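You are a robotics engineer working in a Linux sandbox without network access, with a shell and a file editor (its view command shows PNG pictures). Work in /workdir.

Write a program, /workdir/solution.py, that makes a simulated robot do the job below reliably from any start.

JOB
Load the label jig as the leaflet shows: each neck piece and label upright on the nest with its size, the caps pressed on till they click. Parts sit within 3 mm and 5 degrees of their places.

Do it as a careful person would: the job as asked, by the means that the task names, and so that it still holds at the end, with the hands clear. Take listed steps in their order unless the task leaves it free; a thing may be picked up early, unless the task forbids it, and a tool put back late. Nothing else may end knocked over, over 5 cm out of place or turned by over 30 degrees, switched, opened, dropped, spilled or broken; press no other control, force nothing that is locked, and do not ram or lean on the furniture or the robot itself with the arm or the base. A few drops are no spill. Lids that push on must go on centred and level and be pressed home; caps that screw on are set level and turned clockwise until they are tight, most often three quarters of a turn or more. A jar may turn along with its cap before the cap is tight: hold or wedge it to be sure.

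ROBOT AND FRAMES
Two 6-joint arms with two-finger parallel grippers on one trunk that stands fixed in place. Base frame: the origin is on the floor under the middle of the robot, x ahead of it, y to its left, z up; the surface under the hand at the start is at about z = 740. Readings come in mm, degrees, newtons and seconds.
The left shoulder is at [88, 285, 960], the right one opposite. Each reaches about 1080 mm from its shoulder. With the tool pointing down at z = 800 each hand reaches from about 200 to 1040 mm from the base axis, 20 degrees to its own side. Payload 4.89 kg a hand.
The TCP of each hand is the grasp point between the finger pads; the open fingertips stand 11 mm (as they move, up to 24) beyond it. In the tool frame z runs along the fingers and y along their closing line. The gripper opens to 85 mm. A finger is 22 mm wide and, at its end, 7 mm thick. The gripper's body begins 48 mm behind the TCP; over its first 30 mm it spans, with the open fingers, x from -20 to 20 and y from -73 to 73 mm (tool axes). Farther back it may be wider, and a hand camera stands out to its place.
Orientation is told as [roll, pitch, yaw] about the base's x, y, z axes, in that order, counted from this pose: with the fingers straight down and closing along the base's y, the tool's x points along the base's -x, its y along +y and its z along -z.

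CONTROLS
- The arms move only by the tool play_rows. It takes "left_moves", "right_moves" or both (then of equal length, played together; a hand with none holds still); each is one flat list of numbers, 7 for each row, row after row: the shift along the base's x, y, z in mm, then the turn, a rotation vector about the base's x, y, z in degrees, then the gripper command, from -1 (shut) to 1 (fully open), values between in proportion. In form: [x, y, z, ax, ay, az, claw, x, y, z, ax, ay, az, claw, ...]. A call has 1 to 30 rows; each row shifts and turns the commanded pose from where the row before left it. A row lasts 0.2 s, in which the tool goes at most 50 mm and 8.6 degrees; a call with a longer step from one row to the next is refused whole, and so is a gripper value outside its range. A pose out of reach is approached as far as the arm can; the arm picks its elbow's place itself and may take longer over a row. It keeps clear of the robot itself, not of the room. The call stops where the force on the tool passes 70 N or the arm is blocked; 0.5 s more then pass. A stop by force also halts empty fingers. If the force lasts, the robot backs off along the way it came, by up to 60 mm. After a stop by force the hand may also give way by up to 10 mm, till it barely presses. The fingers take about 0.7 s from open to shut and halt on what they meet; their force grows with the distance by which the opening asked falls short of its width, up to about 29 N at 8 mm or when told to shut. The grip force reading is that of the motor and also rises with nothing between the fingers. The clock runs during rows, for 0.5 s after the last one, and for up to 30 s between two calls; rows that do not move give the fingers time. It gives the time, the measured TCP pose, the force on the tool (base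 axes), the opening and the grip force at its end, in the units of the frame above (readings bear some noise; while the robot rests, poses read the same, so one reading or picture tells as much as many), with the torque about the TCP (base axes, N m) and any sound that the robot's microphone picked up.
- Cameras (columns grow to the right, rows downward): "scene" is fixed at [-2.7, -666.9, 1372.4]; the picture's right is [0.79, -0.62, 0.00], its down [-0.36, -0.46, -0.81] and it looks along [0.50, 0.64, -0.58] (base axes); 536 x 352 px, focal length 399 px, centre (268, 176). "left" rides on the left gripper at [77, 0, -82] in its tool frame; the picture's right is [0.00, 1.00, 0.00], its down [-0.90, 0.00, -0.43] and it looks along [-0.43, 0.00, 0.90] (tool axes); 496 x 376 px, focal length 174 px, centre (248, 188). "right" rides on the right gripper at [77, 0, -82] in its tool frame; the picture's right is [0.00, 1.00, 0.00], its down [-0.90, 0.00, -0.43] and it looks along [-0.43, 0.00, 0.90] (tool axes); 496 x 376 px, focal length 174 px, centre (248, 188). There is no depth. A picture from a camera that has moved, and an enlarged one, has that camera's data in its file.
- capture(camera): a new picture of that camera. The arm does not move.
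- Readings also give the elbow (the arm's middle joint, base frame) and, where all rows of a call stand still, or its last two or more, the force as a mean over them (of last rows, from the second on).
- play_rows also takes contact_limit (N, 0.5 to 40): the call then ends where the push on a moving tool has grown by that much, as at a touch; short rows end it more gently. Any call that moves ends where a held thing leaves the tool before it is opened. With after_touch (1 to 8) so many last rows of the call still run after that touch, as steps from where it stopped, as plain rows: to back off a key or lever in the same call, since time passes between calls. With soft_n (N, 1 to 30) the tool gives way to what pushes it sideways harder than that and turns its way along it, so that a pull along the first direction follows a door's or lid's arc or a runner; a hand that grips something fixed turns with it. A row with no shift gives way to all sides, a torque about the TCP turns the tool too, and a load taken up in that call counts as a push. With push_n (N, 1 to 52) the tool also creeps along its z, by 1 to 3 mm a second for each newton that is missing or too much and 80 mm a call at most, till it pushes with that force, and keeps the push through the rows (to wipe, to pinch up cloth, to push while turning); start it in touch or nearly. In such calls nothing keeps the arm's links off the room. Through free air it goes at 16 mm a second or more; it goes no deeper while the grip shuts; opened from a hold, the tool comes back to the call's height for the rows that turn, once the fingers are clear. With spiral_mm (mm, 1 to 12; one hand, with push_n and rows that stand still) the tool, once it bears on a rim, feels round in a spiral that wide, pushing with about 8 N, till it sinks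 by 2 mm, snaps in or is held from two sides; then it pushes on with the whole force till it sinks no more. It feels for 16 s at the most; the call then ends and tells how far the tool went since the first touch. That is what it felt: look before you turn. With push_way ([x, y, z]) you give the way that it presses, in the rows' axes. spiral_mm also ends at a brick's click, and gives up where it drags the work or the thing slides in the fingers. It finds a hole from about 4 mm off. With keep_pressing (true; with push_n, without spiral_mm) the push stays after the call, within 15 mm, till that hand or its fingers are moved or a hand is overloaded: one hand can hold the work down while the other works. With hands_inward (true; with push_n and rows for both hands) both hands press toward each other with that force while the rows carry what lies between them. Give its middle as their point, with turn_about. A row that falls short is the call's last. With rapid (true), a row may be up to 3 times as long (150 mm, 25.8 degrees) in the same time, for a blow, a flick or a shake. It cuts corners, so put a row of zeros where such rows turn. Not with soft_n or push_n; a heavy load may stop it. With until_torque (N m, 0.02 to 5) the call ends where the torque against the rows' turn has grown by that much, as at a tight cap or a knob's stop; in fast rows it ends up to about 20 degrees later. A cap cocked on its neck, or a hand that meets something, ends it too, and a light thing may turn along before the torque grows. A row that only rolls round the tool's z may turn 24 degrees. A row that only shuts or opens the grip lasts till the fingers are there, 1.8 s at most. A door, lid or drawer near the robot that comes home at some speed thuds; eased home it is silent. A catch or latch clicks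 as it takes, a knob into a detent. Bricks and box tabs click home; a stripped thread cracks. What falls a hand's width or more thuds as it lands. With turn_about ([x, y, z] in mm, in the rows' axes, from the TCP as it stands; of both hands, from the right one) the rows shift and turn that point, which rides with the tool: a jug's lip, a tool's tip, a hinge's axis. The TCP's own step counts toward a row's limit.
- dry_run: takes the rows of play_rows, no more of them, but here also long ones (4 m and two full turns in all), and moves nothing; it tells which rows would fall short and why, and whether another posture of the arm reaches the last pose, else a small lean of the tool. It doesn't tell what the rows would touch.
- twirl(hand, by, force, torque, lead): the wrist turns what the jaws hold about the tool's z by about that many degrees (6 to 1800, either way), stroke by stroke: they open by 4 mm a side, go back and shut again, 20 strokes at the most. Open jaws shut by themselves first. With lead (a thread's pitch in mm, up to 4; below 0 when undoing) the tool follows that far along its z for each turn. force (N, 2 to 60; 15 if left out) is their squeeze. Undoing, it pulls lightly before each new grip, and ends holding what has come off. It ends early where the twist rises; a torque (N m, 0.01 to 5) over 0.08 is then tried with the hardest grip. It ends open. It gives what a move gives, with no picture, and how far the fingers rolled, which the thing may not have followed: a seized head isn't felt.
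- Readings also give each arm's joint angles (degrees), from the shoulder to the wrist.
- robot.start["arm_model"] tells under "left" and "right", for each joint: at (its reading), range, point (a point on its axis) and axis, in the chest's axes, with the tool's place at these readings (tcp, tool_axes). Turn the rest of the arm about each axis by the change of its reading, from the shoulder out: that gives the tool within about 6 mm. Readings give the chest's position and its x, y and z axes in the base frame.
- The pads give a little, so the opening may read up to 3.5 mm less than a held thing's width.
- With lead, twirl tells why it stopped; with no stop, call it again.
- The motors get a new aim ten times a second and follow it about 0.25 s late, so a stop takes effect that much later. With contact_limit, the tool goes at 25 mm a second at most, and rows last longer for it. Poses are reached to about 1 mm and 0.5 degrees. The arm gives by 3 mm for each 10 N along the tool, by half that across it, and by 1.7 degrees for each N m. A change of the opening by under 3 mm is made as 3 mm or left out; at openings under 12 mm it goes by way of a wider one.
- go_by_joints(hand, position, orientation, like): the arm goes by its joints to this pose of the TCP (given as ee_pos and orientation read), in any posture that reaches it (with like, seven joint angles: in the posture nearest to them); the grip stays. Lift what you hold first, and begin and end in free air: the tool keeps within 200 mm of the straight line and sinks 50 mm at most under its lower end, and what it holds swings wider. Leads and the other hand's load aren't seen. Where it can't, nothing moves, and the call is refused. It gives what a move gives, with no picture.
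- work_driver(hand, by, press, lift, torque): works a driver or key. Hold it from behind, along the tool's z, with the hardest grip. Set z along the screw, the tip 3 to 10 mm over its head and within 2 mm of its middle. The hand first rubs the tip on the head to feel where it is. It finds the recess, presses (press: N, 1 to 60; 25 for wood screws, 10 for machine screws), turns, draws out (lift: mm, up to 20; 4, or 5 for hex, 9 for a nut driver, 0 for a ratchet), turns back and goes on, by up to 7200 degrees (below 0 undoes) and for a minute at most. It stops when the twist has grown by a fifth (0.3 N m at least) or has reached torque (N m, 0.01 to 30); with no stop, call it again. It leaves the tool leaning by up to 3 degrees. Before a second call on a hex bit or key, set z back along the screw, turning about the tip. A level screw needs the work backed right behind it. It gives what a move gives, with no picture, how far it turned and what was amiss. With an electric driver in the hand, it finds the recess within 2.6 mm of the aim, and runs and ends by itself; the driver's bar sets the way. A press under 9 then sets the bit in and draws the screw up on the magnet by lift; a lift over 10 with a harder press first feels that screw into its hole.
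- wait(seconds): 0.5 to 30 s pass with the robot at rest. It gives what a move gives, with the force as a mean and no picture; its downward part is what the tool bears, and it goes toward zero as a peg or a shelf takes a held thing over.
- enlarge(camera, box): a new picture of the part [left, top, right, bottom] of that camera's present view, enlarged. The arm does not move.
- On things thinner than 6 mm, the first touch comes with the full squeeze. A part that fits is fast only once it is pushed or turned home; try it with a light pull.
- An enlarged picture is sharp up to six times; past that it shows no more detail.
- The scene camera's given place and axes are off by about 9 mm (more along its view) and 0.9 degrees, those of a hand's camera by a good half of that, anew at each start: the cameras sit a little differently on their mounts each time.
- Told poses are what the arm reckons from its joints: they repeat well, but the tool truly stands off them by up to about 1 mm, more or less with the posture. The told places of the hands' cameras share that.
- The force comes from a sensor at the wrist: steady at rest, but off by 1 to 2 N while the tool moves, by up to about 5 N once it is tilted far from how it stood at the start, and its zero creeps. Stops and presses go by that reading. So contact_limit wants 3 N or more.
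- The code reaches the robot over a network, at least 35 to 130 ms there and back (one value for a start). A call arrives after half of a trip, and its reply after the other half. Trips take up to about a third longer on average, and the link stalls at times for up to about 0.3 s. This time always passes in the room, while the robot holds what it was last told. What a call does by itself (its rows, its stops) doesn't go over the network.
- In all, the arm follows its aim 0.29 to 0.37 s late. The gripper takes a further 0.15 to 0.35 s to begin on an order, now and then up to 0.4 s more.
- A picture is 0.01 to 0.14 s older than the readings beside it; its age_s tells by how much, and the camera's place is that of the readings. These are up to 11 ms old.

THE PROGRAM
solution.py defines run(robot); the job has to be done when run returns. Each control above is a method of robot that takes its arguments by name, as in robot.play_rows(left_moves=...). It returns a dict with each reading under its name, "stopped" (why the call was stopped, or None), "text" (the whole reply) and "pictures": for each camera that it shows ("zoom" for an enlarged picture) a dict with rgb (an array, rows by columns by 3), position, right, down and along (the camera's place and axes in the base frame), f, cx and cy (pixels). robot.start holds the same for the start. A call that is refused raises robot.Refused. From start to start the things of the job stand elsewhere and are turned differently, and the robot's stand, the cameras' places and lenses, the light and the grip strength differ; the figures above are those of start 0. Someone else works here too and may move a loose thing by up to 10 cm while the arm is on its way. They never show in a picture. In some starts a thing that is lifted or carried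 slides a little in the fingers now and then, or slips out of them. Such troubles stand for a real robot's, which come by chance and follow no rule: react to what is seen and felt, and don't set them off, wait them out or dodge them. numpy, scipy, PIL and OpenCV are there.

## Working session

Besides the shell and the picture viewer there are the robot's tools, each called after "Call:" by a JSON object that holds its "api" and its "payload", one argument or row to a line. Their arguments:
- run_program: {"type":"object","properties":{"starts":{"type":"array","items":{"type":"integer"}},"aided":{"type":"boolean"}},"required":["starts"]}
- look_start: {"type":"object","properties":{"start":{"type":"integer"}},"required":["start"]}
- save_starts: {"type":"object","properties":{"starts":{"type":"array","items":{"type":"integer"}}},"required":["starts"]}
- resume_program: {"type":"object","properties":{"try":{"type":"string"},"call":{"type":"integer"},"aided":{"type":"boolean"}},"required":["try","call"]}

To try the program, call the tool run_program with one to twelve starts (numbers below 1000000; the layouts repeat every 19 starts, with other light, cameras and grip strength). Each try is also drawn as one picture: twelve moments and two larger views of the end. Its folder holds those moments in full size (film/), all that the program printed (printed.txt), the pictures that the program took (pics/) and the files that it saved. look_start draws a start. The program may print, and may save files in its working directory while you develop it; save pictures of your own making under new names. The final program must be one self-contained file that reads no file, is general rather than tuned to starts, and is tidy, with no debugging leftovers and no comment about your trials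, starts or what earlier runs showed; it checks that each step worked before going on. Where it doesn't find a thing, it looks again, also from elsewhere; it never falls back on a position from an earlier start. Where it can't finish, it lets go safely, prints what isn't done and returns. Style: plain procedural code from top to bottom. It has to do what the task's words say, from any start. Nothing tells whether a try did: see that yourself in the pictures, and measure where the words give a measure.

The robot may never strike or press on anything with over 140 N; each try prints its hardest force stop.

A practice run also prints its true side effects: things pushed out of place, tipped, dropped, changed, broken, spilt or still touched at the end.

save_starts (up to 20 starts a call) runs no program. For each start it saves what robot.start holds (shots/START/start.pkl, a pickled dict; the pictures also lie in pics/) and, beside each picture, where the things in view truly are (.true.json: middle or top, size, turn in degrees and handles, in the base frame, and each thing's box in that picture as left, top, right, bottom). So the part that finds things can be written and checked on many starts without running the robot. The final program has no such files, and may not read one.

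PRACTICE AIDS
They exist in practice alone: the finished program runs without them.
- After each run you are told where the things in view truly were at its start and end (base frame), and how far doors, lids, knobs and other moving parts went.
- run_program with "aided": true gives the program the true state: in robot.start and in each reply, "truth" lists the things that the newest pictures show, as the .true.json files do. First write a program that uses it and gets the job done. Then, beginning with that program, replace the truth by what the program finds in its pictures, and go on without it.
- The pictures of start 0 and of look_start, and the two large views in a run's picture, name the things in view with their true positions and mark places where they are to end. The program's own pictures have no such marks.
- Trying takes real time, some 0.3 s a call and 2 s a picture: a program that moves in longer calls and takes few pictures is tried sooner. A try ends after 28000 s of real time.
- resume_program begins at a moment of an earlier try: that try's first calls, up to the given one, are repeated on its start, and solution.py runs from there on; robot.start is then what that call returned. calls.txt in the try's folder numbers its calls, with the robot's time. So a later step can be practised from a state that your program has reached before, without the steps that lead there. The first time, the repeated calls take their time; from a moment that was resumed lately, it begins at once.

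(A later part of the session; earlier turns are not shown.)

```bash
cd /workdir && sed -n 1,440p src/c_work.py
```

```text
# ---------------------------------------------------------------- finding the loose parts

# For each kind, in the leaflet's order: the hand; the height that it mostly lies at, over the jig's top;
# over the part's underside the height of the fingertips, the least height of a finger's corner, and at its
# place the height of what is under the fingers; the grip's y; the openings to come down with, to squeeze
# to, that are read in the hold, and to let go with; how far off it may be in the fingers (see fit).
KINDS = {
    "pad": dict(hand="left", level=-4, tips=2.5, corner=1.5, floor=0, y=0,
                wide=67, shut=48, held=54.5, loose=64, slack=(8, 0.5, 2, 1, 4, 1)),
    "neck piece": dict(hand="left", level=3, tips=-3, corner=-5.5, floor=0, y=-2.8,
                       wide=60, shut=43.5, held=48.4, loose=56, slack=(8, 1.5, 1.5, 5, 3, 2)),
    "guide": dict(hand="right", level=3, tips=7, corner=4.5, floor=3, y=0,
                  wide=32, shut=0, held=13.9, loose=28, slack=(8, 0.4, 2, 0.6, 3, 0.6)),
    "cap": dict(hand="right", level=-4, tips=8.5, corner=4, floor=0, y=0,
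                wide=27, shut=0, held=17.2, loose=26, slack=(5, 0.4, 2, 0.01, 3, 1)),
    "label": dict(hand="right", level=3, tips=-4.3, corner=-5.8, floor=3, y=0,
                  wide=37, shut=25, held=28.1, loose=34, slack=(8, 0.6, 1.5, 1.5, 3, 2)),
}
SURVEY = [(-130, 300), (30, 300), (-130, 0), (30, 0), (-260, 250), (-130, 520), (30, 520), (-130, -250), (30, -250)]
THIN = ("neck piece", "label")
HOVER = 40.0
DIP = 4.0


def places(kind):
    """The places for a kind of part: the size that each takes, if it matters, and its pose in the jig."""
    nests = list(zip(world["sizes"], STICKERS))
    if kind == "pad":
        return [(None, pose(x + STICKER_TO_NEST, y, 0, -90)) for _, (x, y) in nests]
    if kind == "neck piece":
        return [(size, pose(x + STICKER_TO_NEST, y, 8, -90)) for size, (x, y) in nests]
    if kind == "guide":
        return [(None, pose(x + STICKER_TO_WINDOW, 0, 9.5, -90)) for _, (x, y) in nests if y > 0]
    if kind == "cap":
        return [(None, pose(x + STICKER_TO_WINDOW, np.sign(y) * POST_Y, 12.5)) for _, (x, y) in nests]
    return [(size, pose(x + STICKER_TO_WINDOW, y, 9.5, -90)) for size, (x, y) in nests]


def place_pose(kind, index):
    return world["plate"][KINDS[kind]["hand"]] @ places(kind)[index][1]


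def parts_of(kind, placed=None):
    return [part for part in world["parts"]
            if part["kind"] == kind and placed in (None, part["place"] is not None)]


def forget(gone):
    world["parts"] = [part for part in world["parts"] if not any(part is other for other in gone)]


def fixtures(hand):
    """The table, the trays with their rests, and the bare jig."""
    plate = world["plate"][hand]
    found = [solid(world["room"], (-245, 450), (-800, 800), (-40, -PLATE_HEIGHT)),
             solid(plate, (-95, 95), (-140, 140), (-PLATE_HEIGHT, 0))]
    for side, tray in world["tray"].items():
        found += [block(raised(tray, -8), 0, 0, *TRAY_HALF, 8), *(block(tray, *rest, 7) for rest in RESTS[side])]
    for (x, y), (wall_x, wall_y, *half), end in itertools.product(STICKERS, NEST_WALLS, (-1, 1)):
        found.append(block(plate, x + STICKER_TO_NEST + wall_x, y + end * wall_y, *half, 5))
    return found + [block(plate, *post[:2, 3], 4, 4, POST_TOP) for _, post in places("cap")]


def surroundings(part):
    """All that stands or lies round a part."""
    others = [block(levelled(other["T"]) if other["place"] is not None else other["T"], *box, 2)
              for other in world["parts"] if other is not part for box in BULK[other["kind"]]]
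    return world["furniture"] + fixtures(KINDS[part["kind"]]["hand"]) + others


def footprint(kind, grown=0.0, spacing=2):
    """Points all over a part's underside, in its seat."""
    x, y = np.meshgrid(*(np.linspace(-half, half, int(2 * half / spacing) + 1) for half in extent(kind)[:2] + grown))
    inside = in_neck(x, y, grown) | (kind != "neck piece")
    return np.stack([x, y, 0 * x], -1)[inside]


def settle_height(part, within):
    """Set a level part's height to that of what is under it, if it is seen so near."""
    seat = seat_of(part)
    misses = ground(terrain(surroundings(part)), carry(seat, footprint(part["kind"], -1))) - seat[2, 3]
    if abs(misses).min() < within and tilt_of(seat) < 1:
        part["T"] = raised(part["T"], misses[abs(misses).argmin()])


def is_new(kind, T):
    """Whether a part seen there is one more, and within the bounds of the work."""
    x, y, _ = carry(inverse(world["room"]), T[:3, 3])
    known = parts_of(kind) + (parts_of("guide") if kind == "cap" else [])
    return (-255 < x < 180 and (y > -440 or x < -20) and len(parts_of(kind)) < len(places(kind))
            and all(apart(T, part["T"]) > SEARCH[kind][5] for part in known))


def survey(wanted):
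    """Look for the loose parts of a kind and for their neighbours, farther afield till all are found."""
    hand = KINDS[wanted]["hand"]
    kinds = [wanted] + {"pad": ["neck piece"], "cap": ["label"]}.get(wanted, [])
    forget([part for kind in kinds for part in parts_of(kind, placed=False)])
    spots = [carry(world["room"], [x, SIDE[hand] * y, 0]) for x, y in SURVEY]
    if world["lost_at"] is not None:
        spots.insert(0, np.array([*world["lost_at"][:2], spots[0][2]]))
    doubtful = []
    for number, centre in enumerate(spots):
        missing = [kind for kind in kinds if len(parts_of(kind)) < len(places(kind))]
        if not missing or wanted not in missing and number > 1 or number > 4 and parts_of(wanted, placed=False):
            break
        if stand_over(hand, centre, 340):
            view = look(hand)
            for kind in missing:
                for T in spot(view, kind, centre + [0, 0, KINDS[kind]["level"]], 200)[:10]:
                    part = is_new(kind, T) and recognise(look_at_part(hand, kind, T), kind, T[:3, 3], 12)
                    if part and is_new(kind, part["T"]):
                        settle_height(part, 5)
                        (world["parts"] if part["support"] > 0.7 else doubtful).append(part)
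        if number >= 3:
            doubtful = admit_doubtful(wanted, doubtful)
    world["lost_at"] = None
    if not parts_of(wanted, placed=False):
        raise Trouble(f"no loose {wanted} was found")


def admit_doubtful(kind, doubtful):
    """Look closer at the likeliest of the doubtful finds, and take up those that prove to be parts."""
    for part in sorted((part for part in doubtful if part["kind"] == kind), key=lambda part: -part["support"])[:4]:
        if is_new(kind, part["T"]) and all(apart(part["T"], T) > 15 for T in world["false"]):
            if examine(part):
                world["parts"].append(part)
            else:
                world["false"].append(part["T"])
    return []


def lose(part, how="is not where it was"):
    """Give a part up for lost, so that all loose ones of its kind are looked for anew."""
    world["lost_at"] = (hand_pose(KINDS[part["kind"]]["hand"]) if part is world["held"] else part["T"])[:3, 3]
    forget([part, *parts_of(part["kind"], placed=False)])
    raise Trouble(f"a {part['kind']} {how}")


def examine(part):
    """Look at a part from three sides to tell just how it lies. Tells whether it is there."""
    kind, hand = part["kind"], KINDS[part["kind"]]["hand"]
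    middle, views = middle_of(part), []
    for aside in ((0, -95, 0), (0, 95, 0), (-70, 0, 0)):
        if stand_over(hand, middle + aside, 185):
            views.append(look_at_part(hand, kind, seat_of(part), 22))
    if len(views) < 2:
        return False
    best = part["T"], 0
    for height in (0, 8, -8):
        if kind == "cap":
            found = spot(views[-1], kind, middle + [0, 0, height - CAP_HEIGHT / 2], 18)
            fitted = fit_cap(views, raised(found[0], CAP_HEIGHT / 2)[:3, 3]) if found else best
        else:
            leans = [pose(), *(pose(0, 0, 0, 0, *lean) for lean in ((12, 0), (-12, 0), (0, 15), (0, -15)))]
            starts = [raised(part["T"], height), *(raised(levelled(part["T"]), height) @ lean for lean in leans)]
            fitted = best_fit(views, kind, part["size"], starts, (10, 10, 10, 10, 20, 20))
        best = max(best, fitted, key=lambda result: result[1])
        if best[1] > 0.75:
            break
    if best[1] > 0.55:
        part.update(T=best[0], examined=True)
        settle_height(part, 1.2)
    return best[1] > 0.55


def look_again(hand, part):
    """Update a part's pose from where the hand is."""
    kind = part["kind"]
    view = look_at_part(hand, kind, part["T"])
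    slack = (10, 10, 0.1, 10, 0.1, 0.1) if part.get("examined") else LOOSE_SLACK
    if kind == "cap":
        slack = (1, 3.5, 3.5, 0.01, 3, 8) if is_lying(part) else (3.5, 3.5, 1, 0.01, 1, 1)
    T, support = fit([view], kind, part["size"], part["T"], slack)
    if support < (0.38 if kind == "cap" else 0.6):
        found = kind != "cap" and recognise(look_at_part(hand, kind, part["T"], 45), kind, part["T"][:3, 3], 30)
        if not found or found["support"] < 0.6 or found["size"] != part["size"]:
            lose(part)
        T = found["T"]
    part["T"] = T


# ---------------------------------------------------------------- taking and putting

def seat_of(part):
    """The frame that grips are told in: the part's own, but level under a cap, with x along a lying one."""
    T = part["T"]
    if part["kind"] != "cap":
        return T if tilt_of(T) > (2 if part.get("examined") else 4) else levelled(T)
    yaw = np.degrees(np.arctan2(T[1, 2], T[0, 2])) if is_lying(part) else 0
    return pose(*middle_of(part) - [0, 0, CAP_HEIGHT / 2], yaw)


def is_lying(cap):
    return abs(cap["T"][2, 2]) < 0.7


def grip_at(kind, turn, pitch, along=0.0, wider=0.0, cost=0.0, **other):
    """A way to grip: the kind's figures, a cost, and the hand's pose in the part's seat."""
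    grip = dict(KINDS[kind], **other)
    grip.update({gap: grip[gap] + wider for gap in ("wide", "shut", "held", "loose")})
    lean = np.sin(np.radians(pitch))
    tips = max(grip["tips"], grip["corner"] + 11 * abs(lean))
    G = pose(0, grip["y"], tips, turn) @ pose(along - 4 * lean, pitch=pitch) @ pose(z=finger_reach(grip["held"]))
    return dict(grip, cost=cost + abs(pitch) + abs(along), pose=G)


def grips_for(part):
    """The ways to grip a part."""
    kind = part["kind"]
    if kind in THIN:
        return free_pinches(part)
    if kind != "cap":
        return [grip_at(kind, turn, pitch) for turn in (0, 180) for pitch in (0, 10, 20, 30, 45, 57)]
    ways = [(turn, {}) for turn in range(-150, 151, 15)]
    if is_lying(part):
        ways = [(turn, {} if turn % 180 else dict(tips=3.5, corner=2)) for turn in (-90, 90, 0, 180)]
    return [grip_at(kind, turn, pitch, along, cost=-pitch / 2, **other)
            for turn, other in ways for pitch in (0, 10, 20, 30, 45) for along in (0, -4, 4, -8, 8)]


def fingertips(narrow, wide):
    """Points on the ends of the fingers, which shut from one opening to the other."""
    return np.array([(x, side * y, z - finger_reach(narrow)) for side in (-1, 1) for x in np.linspace(-12, 12, 7)
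                     for z, inner, outer in ((0, 1.5, 5.5), (3, 0, 8), (10, 0, 16), (20, 0, 16))
                     for y in np.linspace(narrow / 2 + inner, wide / 2 + outer, 4)])


def pinches(part, frame):
    """The ways to pinch a thin part, anywhere along its edges, told in the frame.

    A grip's points are those of its fingertips. Its spare is how much higher it may be with enough of both
    edges still on the flat of the fingers.
    """
    kind, lying, grips = part["kind"], inverse(frame) @ seat_of(part), []
    for turn, pitch, along in itertools.product((0, 180, 90, -90), (0, 10, 20, 30, 45, -30), range(-36, 37, 3)):
        if kind == "label":
            length, width = (LABEL_HALF_LENGTH[part["size"]], 14.25)[::-1 if turn % 180 else 1]
            grip = grip_at(kind, turn, pitch, along, wider=2 * (width - 14.25), cost=25 * bool(turn % 180))
        elif turn % 180 == 0 and abs(along) < 25:
            length, width, bend = 35, 24, 0.32 * (-along if turn else along)
            grip = grip_at(kind, turn + bend, pitch, along, -0.004 * along ** 2, y=-2.8 + 0.0036 * along ** 2)
        else:
            continue
        edges = [[(x, y, extent(kind)[2] - 0.3) for x in grid(length, 1)] for y in (-width, width)]
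        edges = carry(inverse(grip["pose"]) @ lying @ pose(yaw=turn), edges)
        bites = np.sort(np.where(abs(edges[..., 0]) < 11, edges[..., 2] + finger_reach(grip["held"]), 0))
        if bites[:, -6].min() > 2.4 and abs(yaw_of(pose(yaw=-90) @ grip["pose"])) < 150:
            cost = grip["cost"] + 2 * max(0, 14 - (bites > 2.4).sum(1).min())
            points = carry(grip["pose"], fingertips(grip["held"], grip["wide"]))
            grips.append(dict(grip, cost=cost, spare=bites[:, -6].min() - 2.4, points=points))
    return grips


def sunk(heights, T, points):
    """How deep each of these sets of points, in the frame T, reaches into the ground."""
    points = carry(T, points)
    return (ground(heights, points) - points[..., 2]).max(-1).clip(0)


def free_pinches(part):
    """The pinches that have room for the fingertips beside and under the edges, and that have not failed twice."""
    seat, heights, free = seat_of(part), terrain(surroundings(part)), []
    roomy = ndimage.maximum_filter(heights, 5)
    for frame in [seat] + [levelled(seat)] * (tilt_of(seat) > 1):
        for grip in pinches(part, frame):
            lift, crowded = (sunk(floor, frame, grip["points"]) for floor in (heights, roomy))
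            G = raised(frame @ grip["pose"], lift)
            if lift < grip["spare"] and failures(G) < 2:
                cost = grip["cost"] + 30 * (crowded > grip["spare"]) + 40 * max(0, 1.2 + lift - grip["spare"])
                free.append(dict(grip, pose=inverse(seat) @ G, cost=cost, by_feel=lift > 0))
    return free


def choose(hand, options, solids):
    """The number of the cheapest (cost, pose, opening) that keeps clear and that the arm can come down to."""
    ranked = []
    for number, (cost, G, gap) in enumerate(options):
        hull = hand_hull(gap)
        lowest = carry(G, hull[:, :3])[:, 2].min()
        near = [box for box in solids if box["top"] > lowest + 0.5]
        if abs(yaw_of(G)) < 160 and fits(G, hull, near):
            crowding = (np.maximum(7 - clearances(G, hull, near), 0) ** 2).sum()
            turning = abs(yaw_of(G)) / 20 + abs(yaw_of(G) - yaw_of(hand_pose(hand))) / 60
            ranked.append((cost + crowding / 2 + turning, number))
    for _, number in sorted(ranked):
        if route(hand, raised(options[number][1], HOVER), options[number][1]):
            return number
    raise Trouble(f"the {hand} hand finds no way to {np.round(options[0][1][:3, 3])}")


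def holds(part):
    grip = part["grip"]
    gap = reading(grip["hand"], "finger_gap")
    return not world["slipped"] and max(grip["shut"] + 1.5, grip["held"] - 3.5) < gap < grip["held"] + 3.5


def check_hold(part):
    if not holds(part):
        lose(part, "is not in the fingers")


def failures(G):
    """How often a grip has failed with the fingertips about as they stand at G, whichever way round."""
    corners = list(itertools.product((-11, 11), (-15, 15), [-23]))
    return sum(np.linalg.norm(abs(carry(inverse(G) @ bad, corners)) - [11, 15, 23], axis=1).max() < 6.5
               for bad in world["failed"])


def take(part, grips):
    """Come over a part, look once more, grip it and lift it."""
    kind, seat = part["kind"], seat_of(part)
    hand = KINDS[kind]["hand"]
    options = [(grip["cost"] + 60 * failures(G), G, grip["wide"]) for grip in grips for G in [seat @ grip["pose"]]]
    solids = [box for box in surroundings(part) if kind not in THIN or box["top"] > seat[2, 3] + 8]
    grip = grips[choose(hand, options, solids)]
    travel(hand, raised(seat @ grip["pose"], HOVER), gap=grip["wide"])
    look_again(hand, part)
    settle_height(part, 1.2 if part.get("examined") and kind in THIN else 2.5)
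    goal = seat_of(part) @ grip["pose"]
    if apart(seat, seat_of(part)) > 10 or abs(wrap(yaw_of(seat) - yaw_of(seat_of(part)))) > 10:
        raise Trouble(f"the {kind} has been moved")
    felt = lower(hand, goal, beyond=1.5, force=3) if grip.get("by_feel") else lower(hand, goal, step=4)
    if felt > 2:
        world["failed"].append(goal)
        raise Trouble(f"the fingers met something beside the {kind}")
    if grip.get("by_feel"):
        move(hand, raised(goal, felt + 3), raised(goal, felt + 0.4), step=2)
    set_gap(hand, grip["shut"])
    if kind == "cap" and tilt_of(part["T"]) < 30:
        part["T"] = pose(*part["T"][:3, 3], yaw_of(goal))
    part.update(grip=grip, in_hand=inverse(hand_pose(hand)) @ part["T"], home=part["T"])
    world.update(held=part, slipped=False)
    if holds(part):
        rise(hand, 13 if kind == "label" else HOVER)
    if not holds(part):
        world["failed"].append(goal)
    check_hold(part)


def open_fingers(part):
    """Let a part go, at first by a little if it is thin and may follow a finger."""
    grip = part["grip"]
    part["T"] = hand_pose(grip["hand"]) @ part["in_hand"]
    if part["kind"] in THIN:
        set_gap(grip["hand"], grip["held"] + 3.1)
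    set_gap(grip["hand"], grip["loose"])
    world["held"] = None


def release(part):
    open_fingers(part)
    rise(part["grip"]["hand"], HOVER)


def measure_in_hand(part):
    """See how the part sits in the fingers."""
    kind = part["kind"]
    hand = KINDS[kind]["hand"]
    check_hold(part)
    expected = hand_pose(hand) @ part["in_hand"]
    if kind == "guide":
        near = np.sign(carry(inverse(part["in_hand"]), CAMERA_IN_HAND)[0])
        view = look_at(hand, carry(expected, list(itertools.product((near * 15, near * 105), (-28, 28), [3]))))
    else:
        view = look_at_part(hand, kind, expected)
    in_sight = 0.2 if kind == "cap" else 0.45
    T, support = fit([view], kind, part["size"], expected, KINDS[kind]["slack"], in_sight)
    if support < 0.75:
        slack = np.multiply(KINDS[kind]["slack"], (2, 2, 3, 2, 5, 2))
        starts = [expected @ pose(x, pitch=pitch) for x in (0, -8, 8) for pitch in (0, -12, 12)]
        other = best_fit([view], kind, part["size"], starts, slack, in_sight)
        T, support = other if other[1] > support + 0.1 else (T, support)
    if support < 0.45:
        raise Trouble(f"the {kind} is not seen clearly in the fingers")
    part["in_hand"] = inverse(hand_pose(hand)) @ T


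def touching_pose(part, T):
    """The hand's pose that has the part at T, raised to where the fingers rest on what is under them."""
    grip = part["grip"]
    G = T @ inverse(part["in_hand"])
    lowest = carry(G, hand_hull(grip["held"])[:, :3])[:, 2].min()
    return raised(G, max(0, T[2, 3] + grip["floor"] - lowest))


def bring_label(label, goal):
    """Carry a label low and crosswise along the lane between the guides, where it cannot fall into a gap."""
    hand, solids = label["grip"]["hand"], surroundings(label)
    plate, grip = world["plate"][hand], inverse(label["in_hand"])
    start, end = (inverse(plate) @ G @ label["in_hand"] for G in (hand_pose(hand), goal))
    across = min((0, 180), key=lambda yaw: abs(yaw_of(plate @ pose(yaw=yaw) @ grip)))
    lane = [(LANE_X, np.clip(T[1, 3], -190, 190)) for T in (start, end)] + [end[:2, 3]]
    if apart(start, end) < 30 or max(start[1, 3], end[1, 3]) < -170:
        lane = []
    corners = carry(label["in_hand"], footprint("label")[::7])
    hull = np.concatenate([hand_hull(label["grip"]["held"]), np.pad(corners, ((0, 0), (0, 1)))]) + [0, 0, 0, 4.5]
    for height in np.maximum((21, 32, 48), end[2, 3]):
        way = [at_height(start, max(start[2, 3], height)), *(pose(*at, height, across) for at in lane),
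               at_height(end, height), end]
        way = [hand_pose(hand), *(plate @ T @ grip for T in way)]
        legs = [rows_between(A, B, 40, 23) + [STILL] for A, B in zip(way, way[1:])]
        fine = [row for A, B in zip(way, way[1:]) for row in rows_between(A, B, 6)]
        rows = [row for leg in legs if np.abs(np.sum(leg, 0)).max() > 0.9 for row in leg] or [STILL]
        if all(fits(G, hull, solids) for G in poses_along(way[0], fine)) and not short_rows(hand, rows[:30]):
            play(hand, rows, rapid=True)
            return check_hold(label)
    return travel(hand, goal)


def held_squarely(label):
    """Whether a label is held by its long edges, evenly and about its middle, as it has to be to go into a window."""
    tips = carry(inverse(label["in_hand"]), [0, 0, -finger_reach(label["grip"]["held"])])
    askew = label.get("examined") and abs(label["in_hand"][1, 2]) > np.radians(1.5)
    return label["grip"]["held"] < 40 and abs(tips[0]) < 12.5 and not askew


def shelve(label):
    """Lay the held label where it can be pinched squarely: across the lane, or on a free rest."""
    grip, solids = label["grip"], surroundings(label)
    hand, heights = grip["hand"], ndimage.maximum_filter(terrain(solids), 5) + 1.2
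    seats = [world["tray"][hand] @ pose(x, y, 7, yaw) for x, y, *_ in RESTS[hand][:4] for yaw in (-90, 90)]
    seats += [world["plate"][hand] @ pose(LANE_X, y, 12.5, yaw) for y in (-60, 60) for yaw in (0, 180)]
    others = [other["T"] for other in parts_of("label", placed=False) if other is not label]
    seats = [seat for seat in seats if all(apart(seat, T) > 55 for T in others)]
    tips = fingertips(grip["held"], grip["loose"])

    def option(seat):
        G = seat @ inverse(label["in_hand"])
        cost = 10 * sunk(heights, raised(G, -DIP), tips) + apart(G, hand_pose(hand)) / 20
        return cost, raised(G, sunk(heights, G, tips)), grip["loose"]
    seat = seats[choose(hand, [option(seat) for seat in seats], solids)]
    bring_label(label, raised(option(seat)[1], 5))
    measure_in_hand(label)
    lower(hand, option(seat)[1], force=3)
    open_fingers(label)
    label["T"] = seat
    move(hand, raised(hand_pose(hand), -DIP), step=2, contact_limit=3)
    shed(label)
    rise(hand, HOVER)
```

```bash
cd /workdir && sed -n 440,870p src/c_work.py
```

```text
    rise(hand, HOVER)


def shed(label):
    """Lift the fingertips just over a shelved label. If an edge comes up with one, press it off with the other."""
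    hand, seat = label["grip"]["hand"], label["T"]
    G = pose(*reading(hand, "ee_pos"), yaw_of(hand_pose(hand)), pitch_of(hand_pose(hand)))
    G = raised(G, seat[2, 3] + 1.2 - carry(G, hand_hull(8)[:, :3])[:, 2].min())
    move(hand, G, step=10)
    across, view = pose(*seat[:3, 3], yaw_of(G)), look_at_part(hand, "label", seat)
    starts = [across @ pose(0, 3 * side, 2 * abs(side), roll=12 * side) @ inverse(across) @ seat for side in (0, -1, 1)]
    T, _ = best_fit([view], "label", label["size"], starts, (4, 4, 3, 4, 8, 8))
    lean = -T[:3, 2] @ G[:3, 1]
    if abs(lean) > 0.08:
        aside = G @ pose(y=np.sign(lean) * (label["grip"]["held"] - 8) / 2)
        move(hand, raised(aside, 9), step=10)
        set_gap(hand, 8)
        move(hand, aside, step=2.5, contact_limit=3)
        set_gap(hand, 13)


def put(part, index):
    """Carry the held part over its place, see how it is held, and lower it till it touches down."""
    kind, grip = part["kind"], part["grip"]
    hand = grip["hand"]
    turns = {"pad": (0, 180), "guide": (0, 180), "cap": range(0, 360, 30)}.get(kind, (0,))
    options = [(0, touching_pose(part, place_pose(kind, index) @ pose(yaw=turn)), grip["loose"]) for turn in turns]
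    turn = pose(yaw=turns[choose(hand, options, surroundings(part))])
    goal = touching_pose(part, place_pose(kind, index) @ turn)
    if kind == "label":
        bring_label(part, raised(goal, 5))
    else:
        travel(hand, raised(goal, 30))
    if follow_jig(hand):
        travel(hand, raised(touching_pose(part, place_pose(kind, index) @ turn), 30))
    for x, y in ((0, 0), (0, 0), (0.9, 0), (-0.9, 0), (0, 0.9), (0, -0.9)):
        if (x, y) == (0, 0):
            measure_in_hand(part)
        goal = touching_pose(part, pose(x, y) @ place_pose(kind, index) @ turn)
        height = lower(hand, goal, beyond=4, force=10 if kind in ("guide", "cap") else 4)
        check_hold(part)
        if height < {"pad": 1.8, "cap": 4.5}.get(kind, 3):
            release(part)
            return
        move(hand, raised(goal, 16), step=10)
    raise Trouble(f"the {kind} does not go down into its place")


def let_go(hand):
    """Put what the hand holds back where it came from, or else down where it is, and rise clear."""
    part = world["held"]
    if part is not None and holds(part):
        goal = part["home"] @ inverse(part["in_hand"])
        try:
            travel(hand, raised(goal, HOVER))
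            lower(hand, goal, beyond=0.5)
        except Trouble:
            if holds(part):
                lower(hand, at_height(hand_pose(hand), TABLE_Z + 15), step=4)
        if holds(part):
            return release(part)
    if part is not None:
        world["lost_at"] = hand_pose(hand)[:3, 3]
        forget([part, *parts_of(part["kind"], placed=False)])
        set_gap(hand, max(part["grip"]["loose"], reading(hand, "finger_gap") + 6))
    world["held"] = None
    rise(hand, max(10, SAFE_Z - hand_pose(hand)[2, 3]))


# ---------------------------------------------------------------- the caps

TURN_FROM, TURN_TO = 57, -33


def turning_grip(turn, pitch):
    return grip_at("cap", turn, pitch, tips=0, corner=1.3)


def set_down(cap, grips):
    """Set the held cap down, by one of these grips, where the guides lay and where it can be turned over."""
    seats = [world["tray"]["right"] @ pose(x, y, 0, yaw)
             for x in (-5, -45, 35) for y in (-50, -80) for yaw in range(-90, 91, 30)]
    obstacles = [box for box in surroundings(cap) if box["top"] > seats[0][2, 3] + 3]
    leaning = turning_grip(0, TURN_FROM)["pose"]
    free = [seat for seat in seats if all(apart(seat, other["T"]) > 55 for other in world["parts"] if other is not cap)
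            and clearances(seat @ leaning, hand_hull(30), obstacles).min() > 8]
    while free:
        number = choose("right", [(0, seat @ grip, 28) for seat in free for grip in grips], obstacles)
        seat = free.pop(number // len(grips))
        if route("right", raised(seat @ leaning, HOVER), seat @ leaning):
            goal = seat @ grips[number % len(grips)]
            travel("right", raised(goal, HOVER))
            check_hold(cap)
            lower("right", goal, beyond=12)
            release(cap)
            cap["on_bench"] = True
            return
    raise Trouble("there is no room to turn the cap over")


def right_cap(cap):
    """Bring a cap that lies or is upside down a step nearer to standing: into the open, then a quarter turn a time."""
    turns = (0,) if is_lying(cap) else range(-120, 121, 30)
    if cap.pop("on_bench", False):
        take(cap, [turning_grip(turn, TURN_FROM) for turn in turns])
        set_down(cap, [turning_grip(0, TURN_TO)["pose"]])
    else:
        take(cap, grips_for(cap))
        in_seat = inverse(seat_of(cap)) @ cap["T"] @ inverse(cap["in_hand"])
        set_down(cap, [pose(yaw=turn) @ in_seat for turn in turns])


def press_cap(index, clicks):
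    """Press the cap home with the shut fingertips, harder and harder till it has clicked."""
    top = raised(place_pose("cap", index), CAP_HEIGHT + finger_reach(0))
    travel("right", raised(top, 15), gap=0)
    set_gap("right", 0)
    if abs(lower("right", top, beyond=2) - 1.5) > 3.5:
        raise Trouble("the cap does not stand on its post")
    for force in (15, 28, 40, 51):
        play("right", [STILL] * 6, push_n=force)
        if world["clicks"] > clicks or index in world["clicked"]:
            world["clicked"].add(index)
            break
    else:
        print("A cap was pressed as hard as can be, but no click was heard.")
    move("right", raised(top, HOVER), step=20)


# ---------------------------------------------------------------- thin parts that lie flat

NECK_PRESS = pose(0, -5, 0, 90), 50
HANG = 1.7


def shifted(way, by, turn=0.0):
    return pose(yaw=way) @ pose(by, yaw=turn - way)


def pusher(way, edge):
    """The pose of leaning fingertips whose sharp sides push an edge, so far from the middle, this way."""
    return pose(yaw=way) @ pose(-edge, pitch=20) @ pose(-11)


def slides(kind):
    """The ways to slide a thin part: the fingertips' pose in its seat, their opening, and its poses step by step.

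    A neck piece follows fingertips that press on it. A label has to be pushed by its edge.
    """
    if kind == "label":
        sides = [(0, 28.5, 12), (180, 28.5, 12), (90, 14.3, 30), (270, 14.3, 30)]
        pushes = [(*side, bend) for side in sides for bend in (0, 1, -1, 3, -3, 7, -7) if abs(bend) < side[2] / 3]
        pushes += [(way, edge, 0, 0) for way, edge, _ in sides]
        moves = [(pusher(way, edge), gap, shifted(way, 3, bend)) for way, edge, gap, bend in pushes]
    else:
        steps = [shifted(way, 3) for way in range(0, 360, 30)] + [pose(yaw=3), pose(yaw=-3)]
        moves = [(*NECK_PRESS, step) for step in steps]
    return [(fingers, gap, np.array([np.linalg.matrix_power(step, n) for n in range(31)]))
            for fingers, gap, step in moves]


def stepped_back(fingers):
    """Where fingertips come down to slide a part: a little behind its edge, if they lean to push it."""
    return fingers if tilt_of(fingers) < 1 else at_height(fingers @ pose(-2.5), fingers[2, 3])


def trace_slide(heights, T, body, fingers, gap, steps):
    """Follow a slide from the level pose T, as far as nothing is in the way; body: the part's underside in T.

    Gives for each step the pose, how low the fingertips can stay, whether the part lies flat, and whether it is borne.
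    """
    way = T @ steps
    under = ground(heights, carry(way, body)) - T[2, 3]
    flat = (under < 0.9).all(1)
    tips = carry(stepped_back(fingers), fingertips(gap, gap) * [0.9, 1, 1] + [0, 0, finger_reach(gap)])
    floor = (ground(heights, carry(way, tips)) - tips[:, 2] + tips[:, 2].min()).max(1)
    floor = np.maximum(np.maximum.accumulate(floor), T[2, 3] - HANG)
    edge = body[np.argsort(np.linalg.norm(body[:, :2] - fingers[:2, 3], axis=1))[:3], 2].min()
    free = ((under < body[:, 2] + 1.2).all(1) & (flat | ~np.maximum.accumulate(flat))
            & (floor < T[2, 3] + edge + (0.9 if tilt_of(fingers) > 1 else 2.4)))
    angles = np.radians(range(0, 360, 10))
    reaches = body[:, :2] @ [np.cos(angles), np.sin(angles)]
    borne = np.where(under[..., None] > -0.9, reaches, 0).max(1).min(1) > 5.5
    count = np.logical_and.accumulate(free).sum()
    return way[:count], floor[:count], flat[:count], borne[:count]


def plan_slides(part, place):
    """Yield first slides, best first, of ways that lead a thin part to where it can be pinched or to its place."""
    kind, heights = part["kind"], terrain(surroundings(part))
    seat, moves = seat_of(part), slides(kind)
    body = carry(seat, footprint(kind, -1.5, 4 if kind == "label" else 7))
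    level = ground(heights, body[body[:, 2] < body[:, 2].min() + 1.5]).max()
    start = at_height(levelled(seat), min(level, body[:, 2].min() + 1.5))
    body = carry(inverse(start), body)
    body[:, 2] = body[:, 2].clip(0) * (tilt_of(seat) > 1)
    if kind == "label" and apart(start, place) < 20 and abs(wrap(yaw_of(start) - yaw_of(place))) < 50:
        yield from window_slides(seat, start, place, heights, body, moves)
    yield from search_slides(dict(part, T=start), heights, body, moves)


def window_slides(seat, start, place, heights, body, moves):
    """Yield slides that bring a label on the guide nearer to its window, or else sweep it off the window's rim."""
    def error(T):
        return np.linalg.norm((carry(T, body) - carry(place, body))[:, :2], axis=1).mean()

    nudges = [(error(way[n]), fingers, gap, way[:n + 1], floor[n]) for fingers, gap, steps in moves
              for way, floor, _, _ in [trace_slide(heights, start, body, fingers, gap, steps)]
              for n in range(1, len(way)) if error(way[n]) < error(start) - 2]
    yield from (nudge[1:] for nudge in sorted(nudges, key=lambda nudge: nudge[0])[:12])
    rim = raised(place, KINDS["label"]["floor"])
    points = carry(inverse(rim) @ seat, footprint("label"))
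    sides = [(-carry(pose(yaw=-way), points)[:, 0].min() - edge, way, edge, gap)
             for way, edge, gap in ((0, 28.5, 19), (180, 28.5, 19), (90, 14.3, 42), (270, 14.3, 42))]
    out, way, edge, gap = max(sides)
    if out > 2 and points[:, 2].max() > -1.5:
        yield pusher(way, edge), gap, [rim @ shifted(way, 0.5 - out), rim @ shifted(way, 1)], rim[2, 3]


def search_slides(part, heights, body, moves):
    """Yield the first slides of the shortest ways that leave a part so far over an edge that it can be pinched."""
    start = part["T"]
    grips = [grip for grip in pinches(part, start) if grip["cost"] < 60 and abs(yaw_of(grip["pose"]) - 45) < 60]
    costs = np.array([grip["cost"] for grip in grips])
    tips = np.array([grip["points"][::3] + [0, 0, grip["spare"] - 1] for grip in grips])
    roomy = ndimage.maximum_filter(heights, 3)
    to_edge = ndimage.distance_transform_edt(ndimage.maximum_filter(heights, 25) > start[2, 3] - 5)
    queue, known, order = [(0, 0, 0, start, None, False)], set(), itertools.count(1)
    while queue and len(known) < 20000:
        _, _, cost, T, first, arrived = heapq.heappop(queue)
        if arrived:
            yield first
            continue
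        for fingers, gap, steps in moves:
            way, floor, flat, borne = trace_slide(heights, T, body * [1, 1, first is None], fingers, gap, steps)
            for n in range(1, len(way)):
                cell, turned = tuple(np.round([*way[n][:2, 3] / 3, yaw_of(way[n]) / 6])), n * abs(yaw_of(steps[1]))
                if flat[n] and not borne[n] or turned > 60:
                    break
                if flat[n] and cell not in known:
                    known.add(cell)
                    overhangs = (ground(heights, carry(way[n], body)) < T[2, 3] - 3).mean() > 0.15
                    free = costs[sunk(roomy, way[n], tips) == 0] if overhangs else []
                    if len(free) or n % 4 == 0 or n == len(way) - 1:
                        spent = cost + 30 + n + turned / 3
                        rank = spent + min(free, default=55 + 1.2 * ground(to_edge, way[n][:3, 3]))
                        opening = first or (fingers, gap, way[:n + 1], floor[n])
                        heapq.heappush(queue, (rank, next(order), spent, way[n], opening, len(free) > 0))


def slide(part, fingers, gap, way, floor):
    """Bring the fingertips down by feel and slide a thin part through the poses of the way. Tells whether it could."""
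    hand, pushed = KINDS[part["kind"]]["hand"], part["kind"] == "label"
    tips = [raised(T, floor - way[0][2, 3]) for T in (way[0] @ stepped_back(fingers), *(T @ fingers for T in way[1:]))]
    paths = [[T @ pose(z=finger_reach(gap), yaw=turn) for T in tips] for turn in (0, 180)]
    paths = (path for path in sorted(paths, key=lambda path: max(abs(yaw_of(G)) for G in path))
             if all(fits(G, hand_hull(gap), world["furniture"]) for G in path))
    path = next((path for path in paths if route(hand, raised(path[0], 15), path[0], path[-1])), None)
    if path is None:
        return False
    travel(hand, raised(path[0], 15), gap=gap)
    set_gap(hand, gap)
    hanging = floor < way[0][2, 3] - HANG + 0.01
    felt = lower(hand, path[0], beyond=0 if hanging else 2.5, force=3)
    if felt > 2.5:
        raise Trouble(f"the fingers met something at the {part['kind']}")
    depth = 0 if hanging else 0.7 if felt < -1.9 else (0.8 if pushed else 1.5) - felt
    move(hand, raised(path[0], 1.5))
    for lift in (0, 0.6, 1.2, 1.8):
        nearest = min(range(len(path)), key=lambda n: apart(path[n], hand_pose(hand)))
        rest = [raised(G, lift - depth) for G in path[max(0, nearest - 1):]]
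        if not move(hand, *rest, step=5, contact_limit=3.5 if hanging or felt < -1.9 else 9):
            break
    part["T"] = way[-1]
    rise(hand, HOVER)
    return True


def nudge_neck(piece, place):
    """Slide a neck piece that lies on its pad to its place, and a little on, since it lags behind the fingers."""
    seat = levelled(piece["T"])
    way = at_height(inverse(seat) @ place, 0)
    lag = pose(*way[:2, 3] / max(np.hypot(*way[:2, 3]), 1.5) * 1.1, 0, np.clip(yaw_of(way), -1.8, 1.8))
    slide(piece, *NECK_PRESS, [seat, seat @ levelled(way) @ lag], seat[2, 3] + 1.5)


def work_free(part, place):
    """Slide a thin part that cannot be pinched where it lies a step toward where it can."""
    plans = itertools.islice(plan_slides(part, place), 30)
    if not any(slide(part, *plan) for plan in plans):
        raise Trouble(f"the {part['kind']} lies where it can neither be pinched nor slid")


# ---------------------------------------------------------------- the job

def off_place(part, index):
    """How far a part is from a place: level distance, height and turn."""
    kind = part["kind"]
    error = inverse(place_pose(kind, index)) @ part["T"]
    turn = 0 if kind == "cap" else wrap(yaw_of(error), 180 if kind in ("pad", "guide") else 360)
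    return np.array([np.hypot(*error[:2, 3]), abs(error[2, 3]), max(abs(turn), tilt_of(error))])


def sits(part, index):
    limits = {"neck piece": (1.7, 1.2, 2.7), "label": (3, 1.5, 5)}.get(part["kind"], (2.5, 2.5, 3.5))
    return all(off_place(part, index) < limits)


def confirm(part, index):
    """Look whether the part sits at its place, and note that it does."""
    kind = part["kind"]
    hand, place = KINDS[kind]["hand"], place_pose(kind, index)
    part["place"] = None
    slack = (3, 3, 1, 0.01, 1, 1) if kind == "cap" else (6, 6, 1, 6, 1.5, 1.5)
    part["T"], support = fit([look_at_part(hand, kind, place)], kind, part["size"], place, slack)
    if support < 0.5:
        lose(part)
    if not sits(part, index):
        raise Trouble(f"the {kind} does not sit true")
    part["place"] = index
    settle_height(part, 2.5)


def next_part(kind):
    """The loose part to load next: one that lies on the jig or on another first, else the nearest."""
    plate = world["plate"][KINDS[kind]["hand"]]

    def rank(part):
        on_jig = in_box(*carry(inverse(plate), part["T"][:3, 3])[:2], 110, 170)
        tries = sum(apart(part["T"], T) < 20 for T in world["tried"])
        high = part["T"][2, 3] > plate[2, 3] + KINDS[kind]["level"] + 3 and kind != "cap"
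        return not part.get("on_bench"), tries // 4, not on_jig, not high, apart(part["T"], plate)
    part = min(parts_of(kind, placed=False), key=rank)
    world["tried"].append(part["T"])
    return part


def next_place(part):
    """The empty place for a part: the one that it is at, else the farthest."""
    kind = part["kind"]
    filled = [other["place"] for other in parts_of(kind, placed=True)]
    distances = {index: apart(place_pose(kind, index), part["T"]) for index, (size, _) in enumerate(places(kind))
                 if index not in filled and size == part["size"]}
    if not distances:
        lose(part)
    return max(distances, key=lambda index: (distances[index] < 25, distances[index]))


def load_one(kind, wary):
    """Bring one loose part to its place, or a step nearer to it."""
    if not parts_of(kind, placed=False):
        survey(kind)
    part = next_part(kind)
    if (wary or kind == "cap") and not examine(part):
        lose(part)
    index, clicks = next_place(part), world["clicks"]
    if kind == "cap" and tilt_of(part["T"]) > 45:
        return right_cap(part)
    if kind == "neck piece" and all(off_place(part, index) < (25, 1.2, 30)) and not sits(part, index):
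        nudge_neck(part, place_pose(kind, index))
    elif not sits(part, index):
        grips = grips_for(part)
        if not grips and not wary:
            raise Trouble(f"there seems to be no room to grip the {kind}")
        if not grips:
            return work_free(part, place_pose(kind, index))
        take(part, grips)
        if kind == "label" and not held_squarely(part):
            return shelve(part)
        put(part, index)
    elif kind != "cap":
        part["place"] = index
        return
    if kind == "cap":
        press_cap(index, clicks)
    confirm(part, index)


def check_jig(hand):
    stand_over(hand, world["plate"][hand][:3, 3], 230)
    follow_jig(hand)


def load_all(kind):
    """Load all parts of a kind and look them over, trying again after each trouble."""
    hand, troubles, unsure, checked = KINDS[kind]["hand"], [], False, False
    for _ in range(60):
        try:
            if unsure:
                locate_tray(hand)
                check_jig(hand)
                unsure = False
            if len(parts_of(kind, placed=True)) < len(places(kind)):
                load_one(kind, wary=bool(troubles))
            elif checked:
                return
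            else:
                checked = True
                check_jig(hand)
                for part in parts_of(kind, placed=True):
                    confirm(part, part["place"])
        except Trouble as trouble:
            print(f"Trying again: {trouble}.")
            let_go(hand)
            troubles.append(str(trouble))
            unsure = True
            if len(troubles) > 16 or troubles.count(f"no loose {kind} was found") > 1:
                break
    raise Trouble(f"not every {kind} could be loaded")


def run(robot):
    begin(robot)
    undone = list(KINDS)
    try:
        learn_room()
        for kind in KINDS:
            if kind == "guide":
                park("left")
            load_all(kind)
            undone.remove(kind)
    except (Trouble, robot.Refused) as trouble:
        print(f"Stopped: {trouble}.")
    for hand in SIDE:
        try:
            if world["held"] is not None and KINDS[world["held"]["kind"]]["hand"] == hand:
                let_go(hand)
            park(hand)
        except (Trouble, robot.Refused) as trouble:
            print(f"The {hand} hand is not parked: {trouble}.")
    print("Not done: " + ", ".join(kind + "s" for kind in undone) + "." if undone else "The jig is loaded.")
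```

```bash
cd /workdir && ls; ls dev; cat dev/log.py; cat dev/tilt.py; cat dev/inhand.py; cat dev/off.py; cat dev/mkresume.py
```

```text
__pycache__
build.sh
dev
m1.png
m2.png
m3.png
mont.py
pics
runs
shots
solution.py
src
src_022
src_030
src_036
src_038
src_051
start0
truth.py
cal0.py
cal4.pkl
d1.py
d2.py
d3.py
drop.py
drops.py
e1.py
exp_stick.py
fuzz.py
geo.py
inhand.py
lib0.py
lib1.py
log.py
mk.sh
mkresume.py
o1.py
off.py
quit.py
reach.py
s.py
slips.py
story.sh
sum.py
t1.py
t10.py
t11.py
t12.py
t13.py
t14.py
t2.py
t3.py
t4.py
t5.py
t6.py
t7.py
t8.py
t9.py
t_shed.py
tilt.py
v.py
vv.py
x1.py
x2.py
x3.py
x4.py
xlib.py


# ---- dev logging
import pickle, time, os
_count=[0]
def _f(T): return ' '.join('%.1f'%v for v in [*T[:3,3],yaw_of(T),pitch_of(T),np.degrees(np.arcsin(T[2,1]))])
def _rel(T,hand):
    P=world['plate'].get(hand); return _f(inverse(P)@T) if P is not None else _f(T)
_logf=open('log.txt','w')
def LOG(*a): print('%6.1f'%world['reply']['t'],*a,file=_logf,flush=True)
_make_view=make_view
def make_view(picture,camera):
    v=_make_view(picture,camera); _count[0]+=1; v['n']=_count[0]; v['camera']=camera
    d=dict(v); d['white']=world['white'][camera]; d['rgb']=np.asarray(picture['rgb']); d['free']=v['free'].astype(np.uint8); d['plate']=world['plate'].get(camera)
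    os.makedirs('v',exist_ok=True); pickle.dump(d,open('v/%03d.pkl'%_count[0],'wb')); return v
_fit=fit; _fits=open('fits.pkl','wb')
def fit(views,kind,size,T,slack,*a):
    r=_fit(views,kind,size,T,slack,*a); import sys
    who=sys._getframe(1).f_code.co_name
    pickle.dump(dict(who=who,views=[v['n'] for v in views],kind=kind,size=size,T0=T,slack=slack,T=r[0],support=r[1]),_fits); _fits.flush()
    if who not in('<genexpr>','best_fit'): LOG('   fit',who,[v['n'] for v in views],kind,size,'|',_rel(r[0],views[0]['camera']),'| d',_f(inverse(T)@r[0]),'| s %.2f'%r[1])
    return r
_best_fit=best_fit
def best_fit(views,kind,size,starts,slack,*a):
    r=_best_fit(views,kind,size,starts,slack,*a); LOG('   best',[v['n'] for v in views],kind,size,'|',_rel(r[0],views[0]['camera']),'| d',_f(inverse(starts[0])@r[0]),'| s %.2f'%r[1]); return r
_fit_cap=fit_cap
def fit_cap(views,middle):
    T,s=_fit_cap(views,middle); LOG('   cap',[v['n'] for v in views],_rel(T,'right'),'tilt %.0f s %.2f'%(tilt_of(T),s),'bore %.2f %.2f'%(bore_showing(views,T),bore_showing(views,T@pose(z=CAP_HEIGHT,pitch=180)))); return T,s
_lower=lower
def lower(hand,goal,*a,**k):
    h=_lower(hand,goal,*a,**k); LOG('   lower',_rel(goal,hand),'-> %.1f'%h,'err',_f(inverse(goal)@hand_pose(hand)),reading(hand,'wrist_force'),reading(hand,'wrist_torque'),(world['reply']['stopped'] or '')[:30]); return h
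_set_gap=set_gap
def set_gap(hand,gap):
    _set_gap(hand,gap); LOG('   gap',gap,reading(hand,'finger_gap'),reading(hand,'gripper_force'))
_play=play
def play(hand,rows,**o):
    r=_play(hand,rows,**o); t=world['reply']['text']
    if 'heard' in t or 'push_n' in o or (r and 'contact_limit' not in o): LOG('   play',o,r,[l for l in t.split('\n') if 'heard' in l],reading(hand,'ee_pos'),reading(hand,'wrist_force'))
    return r
_sticker=sticker_middle
def sticker_middle(view,plate,index,*a):
    m=_sticker(view,plate,index,*a)
    if a and m is not None: LOG('   sticker',view['n'],index,np.round(m-carry(plate,[*STICKERS[index],0]),1)[:2])
    return m
_jip=jig_in_place
def jig_in_place(v,p):
    r=_jip(v,p)
    if not r: LOG('   jig not confirmed',v['n'])
    return r
def _wrap(name):
    g=globals()[name]
    def h(*a,**k):
        LOG(name,*[(x['kind'],x['size']) if isinstance(x,dict) else x for x in a if isinstance(x,(dict,str,int))],'call',len(_calls),*(['fingers',_f(a[1]),'|',_rel(a[3][0],'right'),'->',_rel(a[3][-1],'right'),'floor %.1f'%(a[4]-752)] if name=='slide' else []))
        try: return g(*a,**k)
        except Trouble as e: LOG('TROUBLE',name,e); raise
    globals()[name]=h
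for _n in ('survey','take','put','examine','slide','work_free','nudge_neck','bring_label','shelve','shed','locate_tray','set_down','press_cap','confirm','let_go'): _wrap(_n)
_calls=[]
_load_one=load_one
def load_one(kind,wary):
    os.makedirs('w',exist_ok=True); pickle.dump({k:v for k,v in world.items() if k not in('robot','reply')},open('w/%03d.pkl'%len(_calls),'wb'))
    LOG('== load_one',kind,'call',len(_calls)); return _load_one(kind,wary)
class _Spy:
    def __init__(s,r): s.r=r; s.start=r.start; s.Refused=r.Refused
    def __getattr__(s,n):
        def f(**k):
            _calls.append(n); return getattr(s.r,n)(**k)
        return f
_run=run
def run(robot):
    _run(_Spy(robot)); LOG('end',{h:(np.round(world['mount'][h],1),_f(world['plate'][h])) for h in world['plate']})
exec(open('/workdir/dev/off.py').read())
import os
for d in sorted(glob.glob('/workdir/runs/'+sys.argv[1]+'*')):
    run=os.path.basename(d); F=[f for f in fits_of(run) if f['kind']=='label' and f['who']=='confirm']
    for size in ('S','M','L','XL'):
        G=[f for f in F if f['size']==size][-2:]
        if len(G)<2: continue
        vs=[V(run,f['views'][0]) for f in G]; P=G[-1]['T0']
        T,s=fit(vs,'label',size,G[-1]['T'],(6,6,6,6,10,10)); e=inverse(P)@T
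        one=[fit([v],'label',size,P,(6,6,6,6,10,10))[0] for v in vs]
        if tilt_of(e)>float(sys.argv[2]): print(run,size,'joint',fmt(e),'s %.2f'%s,'| single',' / '.join(fmt(inverse(P)@o) for o in one))
exec(open('/workdir/dev/off.py').read())
import pickle,glob,os,sys
rows=[]
for d in sorted(glob.glob('/workdir/runs/0[23]*')):
    if not os.path.exists(d+'/fits.pkl') or not os.path.isdir(d+'/v'): continue
    F=[]
    with open(d+'/fits.pkl','rb') as f:
        while True:
            try: F.append(pickle.load(f))
            except Exception: break
    F=[x for x in F if x['kind']=='label']
    for i,x in enumerate(F):
        if x['who']=='measure_in_hand':
            try: v=pickle.load(open(d+'/v/%03d.pkl'%x['views'][0],'rb'))
            except Exception: continue
            H=inverse(v['hand'])@x['T']
            nxt=next((y for y in F[i+1:] if y['who'] in('confirm','measure_in_hand')),None)
            tips=carry(inverse(H),[0,0,-finger_reach(v['gap'])])
            roll=np.degrees(np.arcsin(H[1,2])); pit=np.degrees(np.arcsin(H[0,2]))
            ok=nxt['support'] if nxt and nxt['who']=='confirm' else -1
            rows.append((d.split('/')[-1],x['views'][0],v['gap'],*tips,roll,pit,x['support'],ok))
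R=np.array([r[2:] for r in rows]); print(len(R),'roll sd',R[:,4].std(),np.percentile(abs(R[:,4]),[50,90,95]))
for r in rows:
    if abs(r[6])>1.2 or abs(r[7])>2.5 or 0<=r[9]<.5: print(r[0],r[1],'gap %.1f tips %.1f %.1f %.1f roll %.1f pitch %.1f s %.2f conf %.2f'%r[2:])
import sys,json,glob,pickle
src=''.join(open(f).read() for f in sorted(glob.glob('/workdir/src/*.py')))
exec(compile(src,'src','exec'),globals())
world.update(mount={c:np.zeros(6) for c in ('left','right','scene')},white={c:np.ones(3,np.float32) for c in ('left','right','scene')})
def loadpic(f):
    d=json.load(open(f[:-4]+'.json')); d['rgb']=cv2.imread(f)[:,:,::-1]; return d
def loadview(f):
    v=pickle.load(open(f,'rb')); v['rgb']=v['rgb'].astype(np.float32)/v.get('white',1); v['free']=v['free'].astype(np.float32); return v
def show(ims,n,out='m1.png',k=1):
    ims=[cv2.resize(np.clip(i,0,255).astype(np.uint8),None,fx=k,fy=k,interpolation=cv2.INTER_AREA) for i in ims]
    ims=[i if i.ndim==3 else np.dstack([i]*3) for i in ims]
    h=max(i.shape[0] for i in ims); w=max(i.shape[1] for i in ims)
    o=np.zeros((h*((len(ims)+n-1)//n),w*n,3),np.uint8)
    for j,i in enumerate(ims): o[h*(j//n):h*(j//n)+i.shape[0],w*(j%n):w*(j%n)+i.shape[1]]=i
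    cv2.imwrite(out,o[:,:,::-1])
def fits_of(run):
    out=[]; f=open(f'/workdir/runs/{run}/fits.pkl','rb')
    while True:
        try: out.append(pickle.load(f))
        except EOFError: return out
def V(run,n): return loadview(f'/workdir/runs/{run}/v/{n:03d}.pkl')
def fmt(T): return ' '.join('%.1f'%v for v in [*T[:3,3],yaw_of(T),pitch_of(T),np.degrees(np.arcsin(T[2,1]))])
def draw(v,kind=None,size=None,T=None,text='',gain=1.4):
    im=np.clip(v['rgb']*gain,0,255); im[v['free']<.5]*=[1,.8,1]; im=np.ascontiguousarray(im.astype(np.uint8))
    if kind:
        for p in project(v,carry(T,outline(kind,size,v,T)[0])): cv2.circle(im,(int(round(p[0]*8)),int(round(p[1]*8))),8,(0,255,255),-1,cv2.LINE_AA,3)
    cv2.putText(im,text,(5,22),0,.7,(255,255,0),2); return im
# usage: mkresume.py run call [extra.py]  -> solution.py that goes on from that snapshot
import sys,glob,base64,py_compile
run,call=sys.argv[1],int(sys.argv[2])
src=''.join(open(f).read() for f in sorted(glob.glob('/workdir/src/*.py'))+['/workdir/dev/log.py'])
blob=base64.b64encode(open(f'/workdir/runs/{run}/w/{call:03d}.pkl','rb').read()).decode()
src+=f'''
import base64
_calls+=[0]*{call}
def learn_room():
    world.update(pickle.loads(base64.b64decode("{blob}"))); world.setdefault('failed',[])
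def begin(robot): world.update(robot=robot,reply=robot.wait(seconds=0.5),slipped=False); _calls.pop() if 0 else 0
_load_all=load_all
def load_all(kind):
    if len(parts_of(kind,placed=True))<len(places(kind)): _load_all(kind)
'''
for f in sys.argv[3:]: src+=open(f).read()
open('/workdir/solution.py','w').write(src); py_compile.compile('/workdir/solution.py')
```

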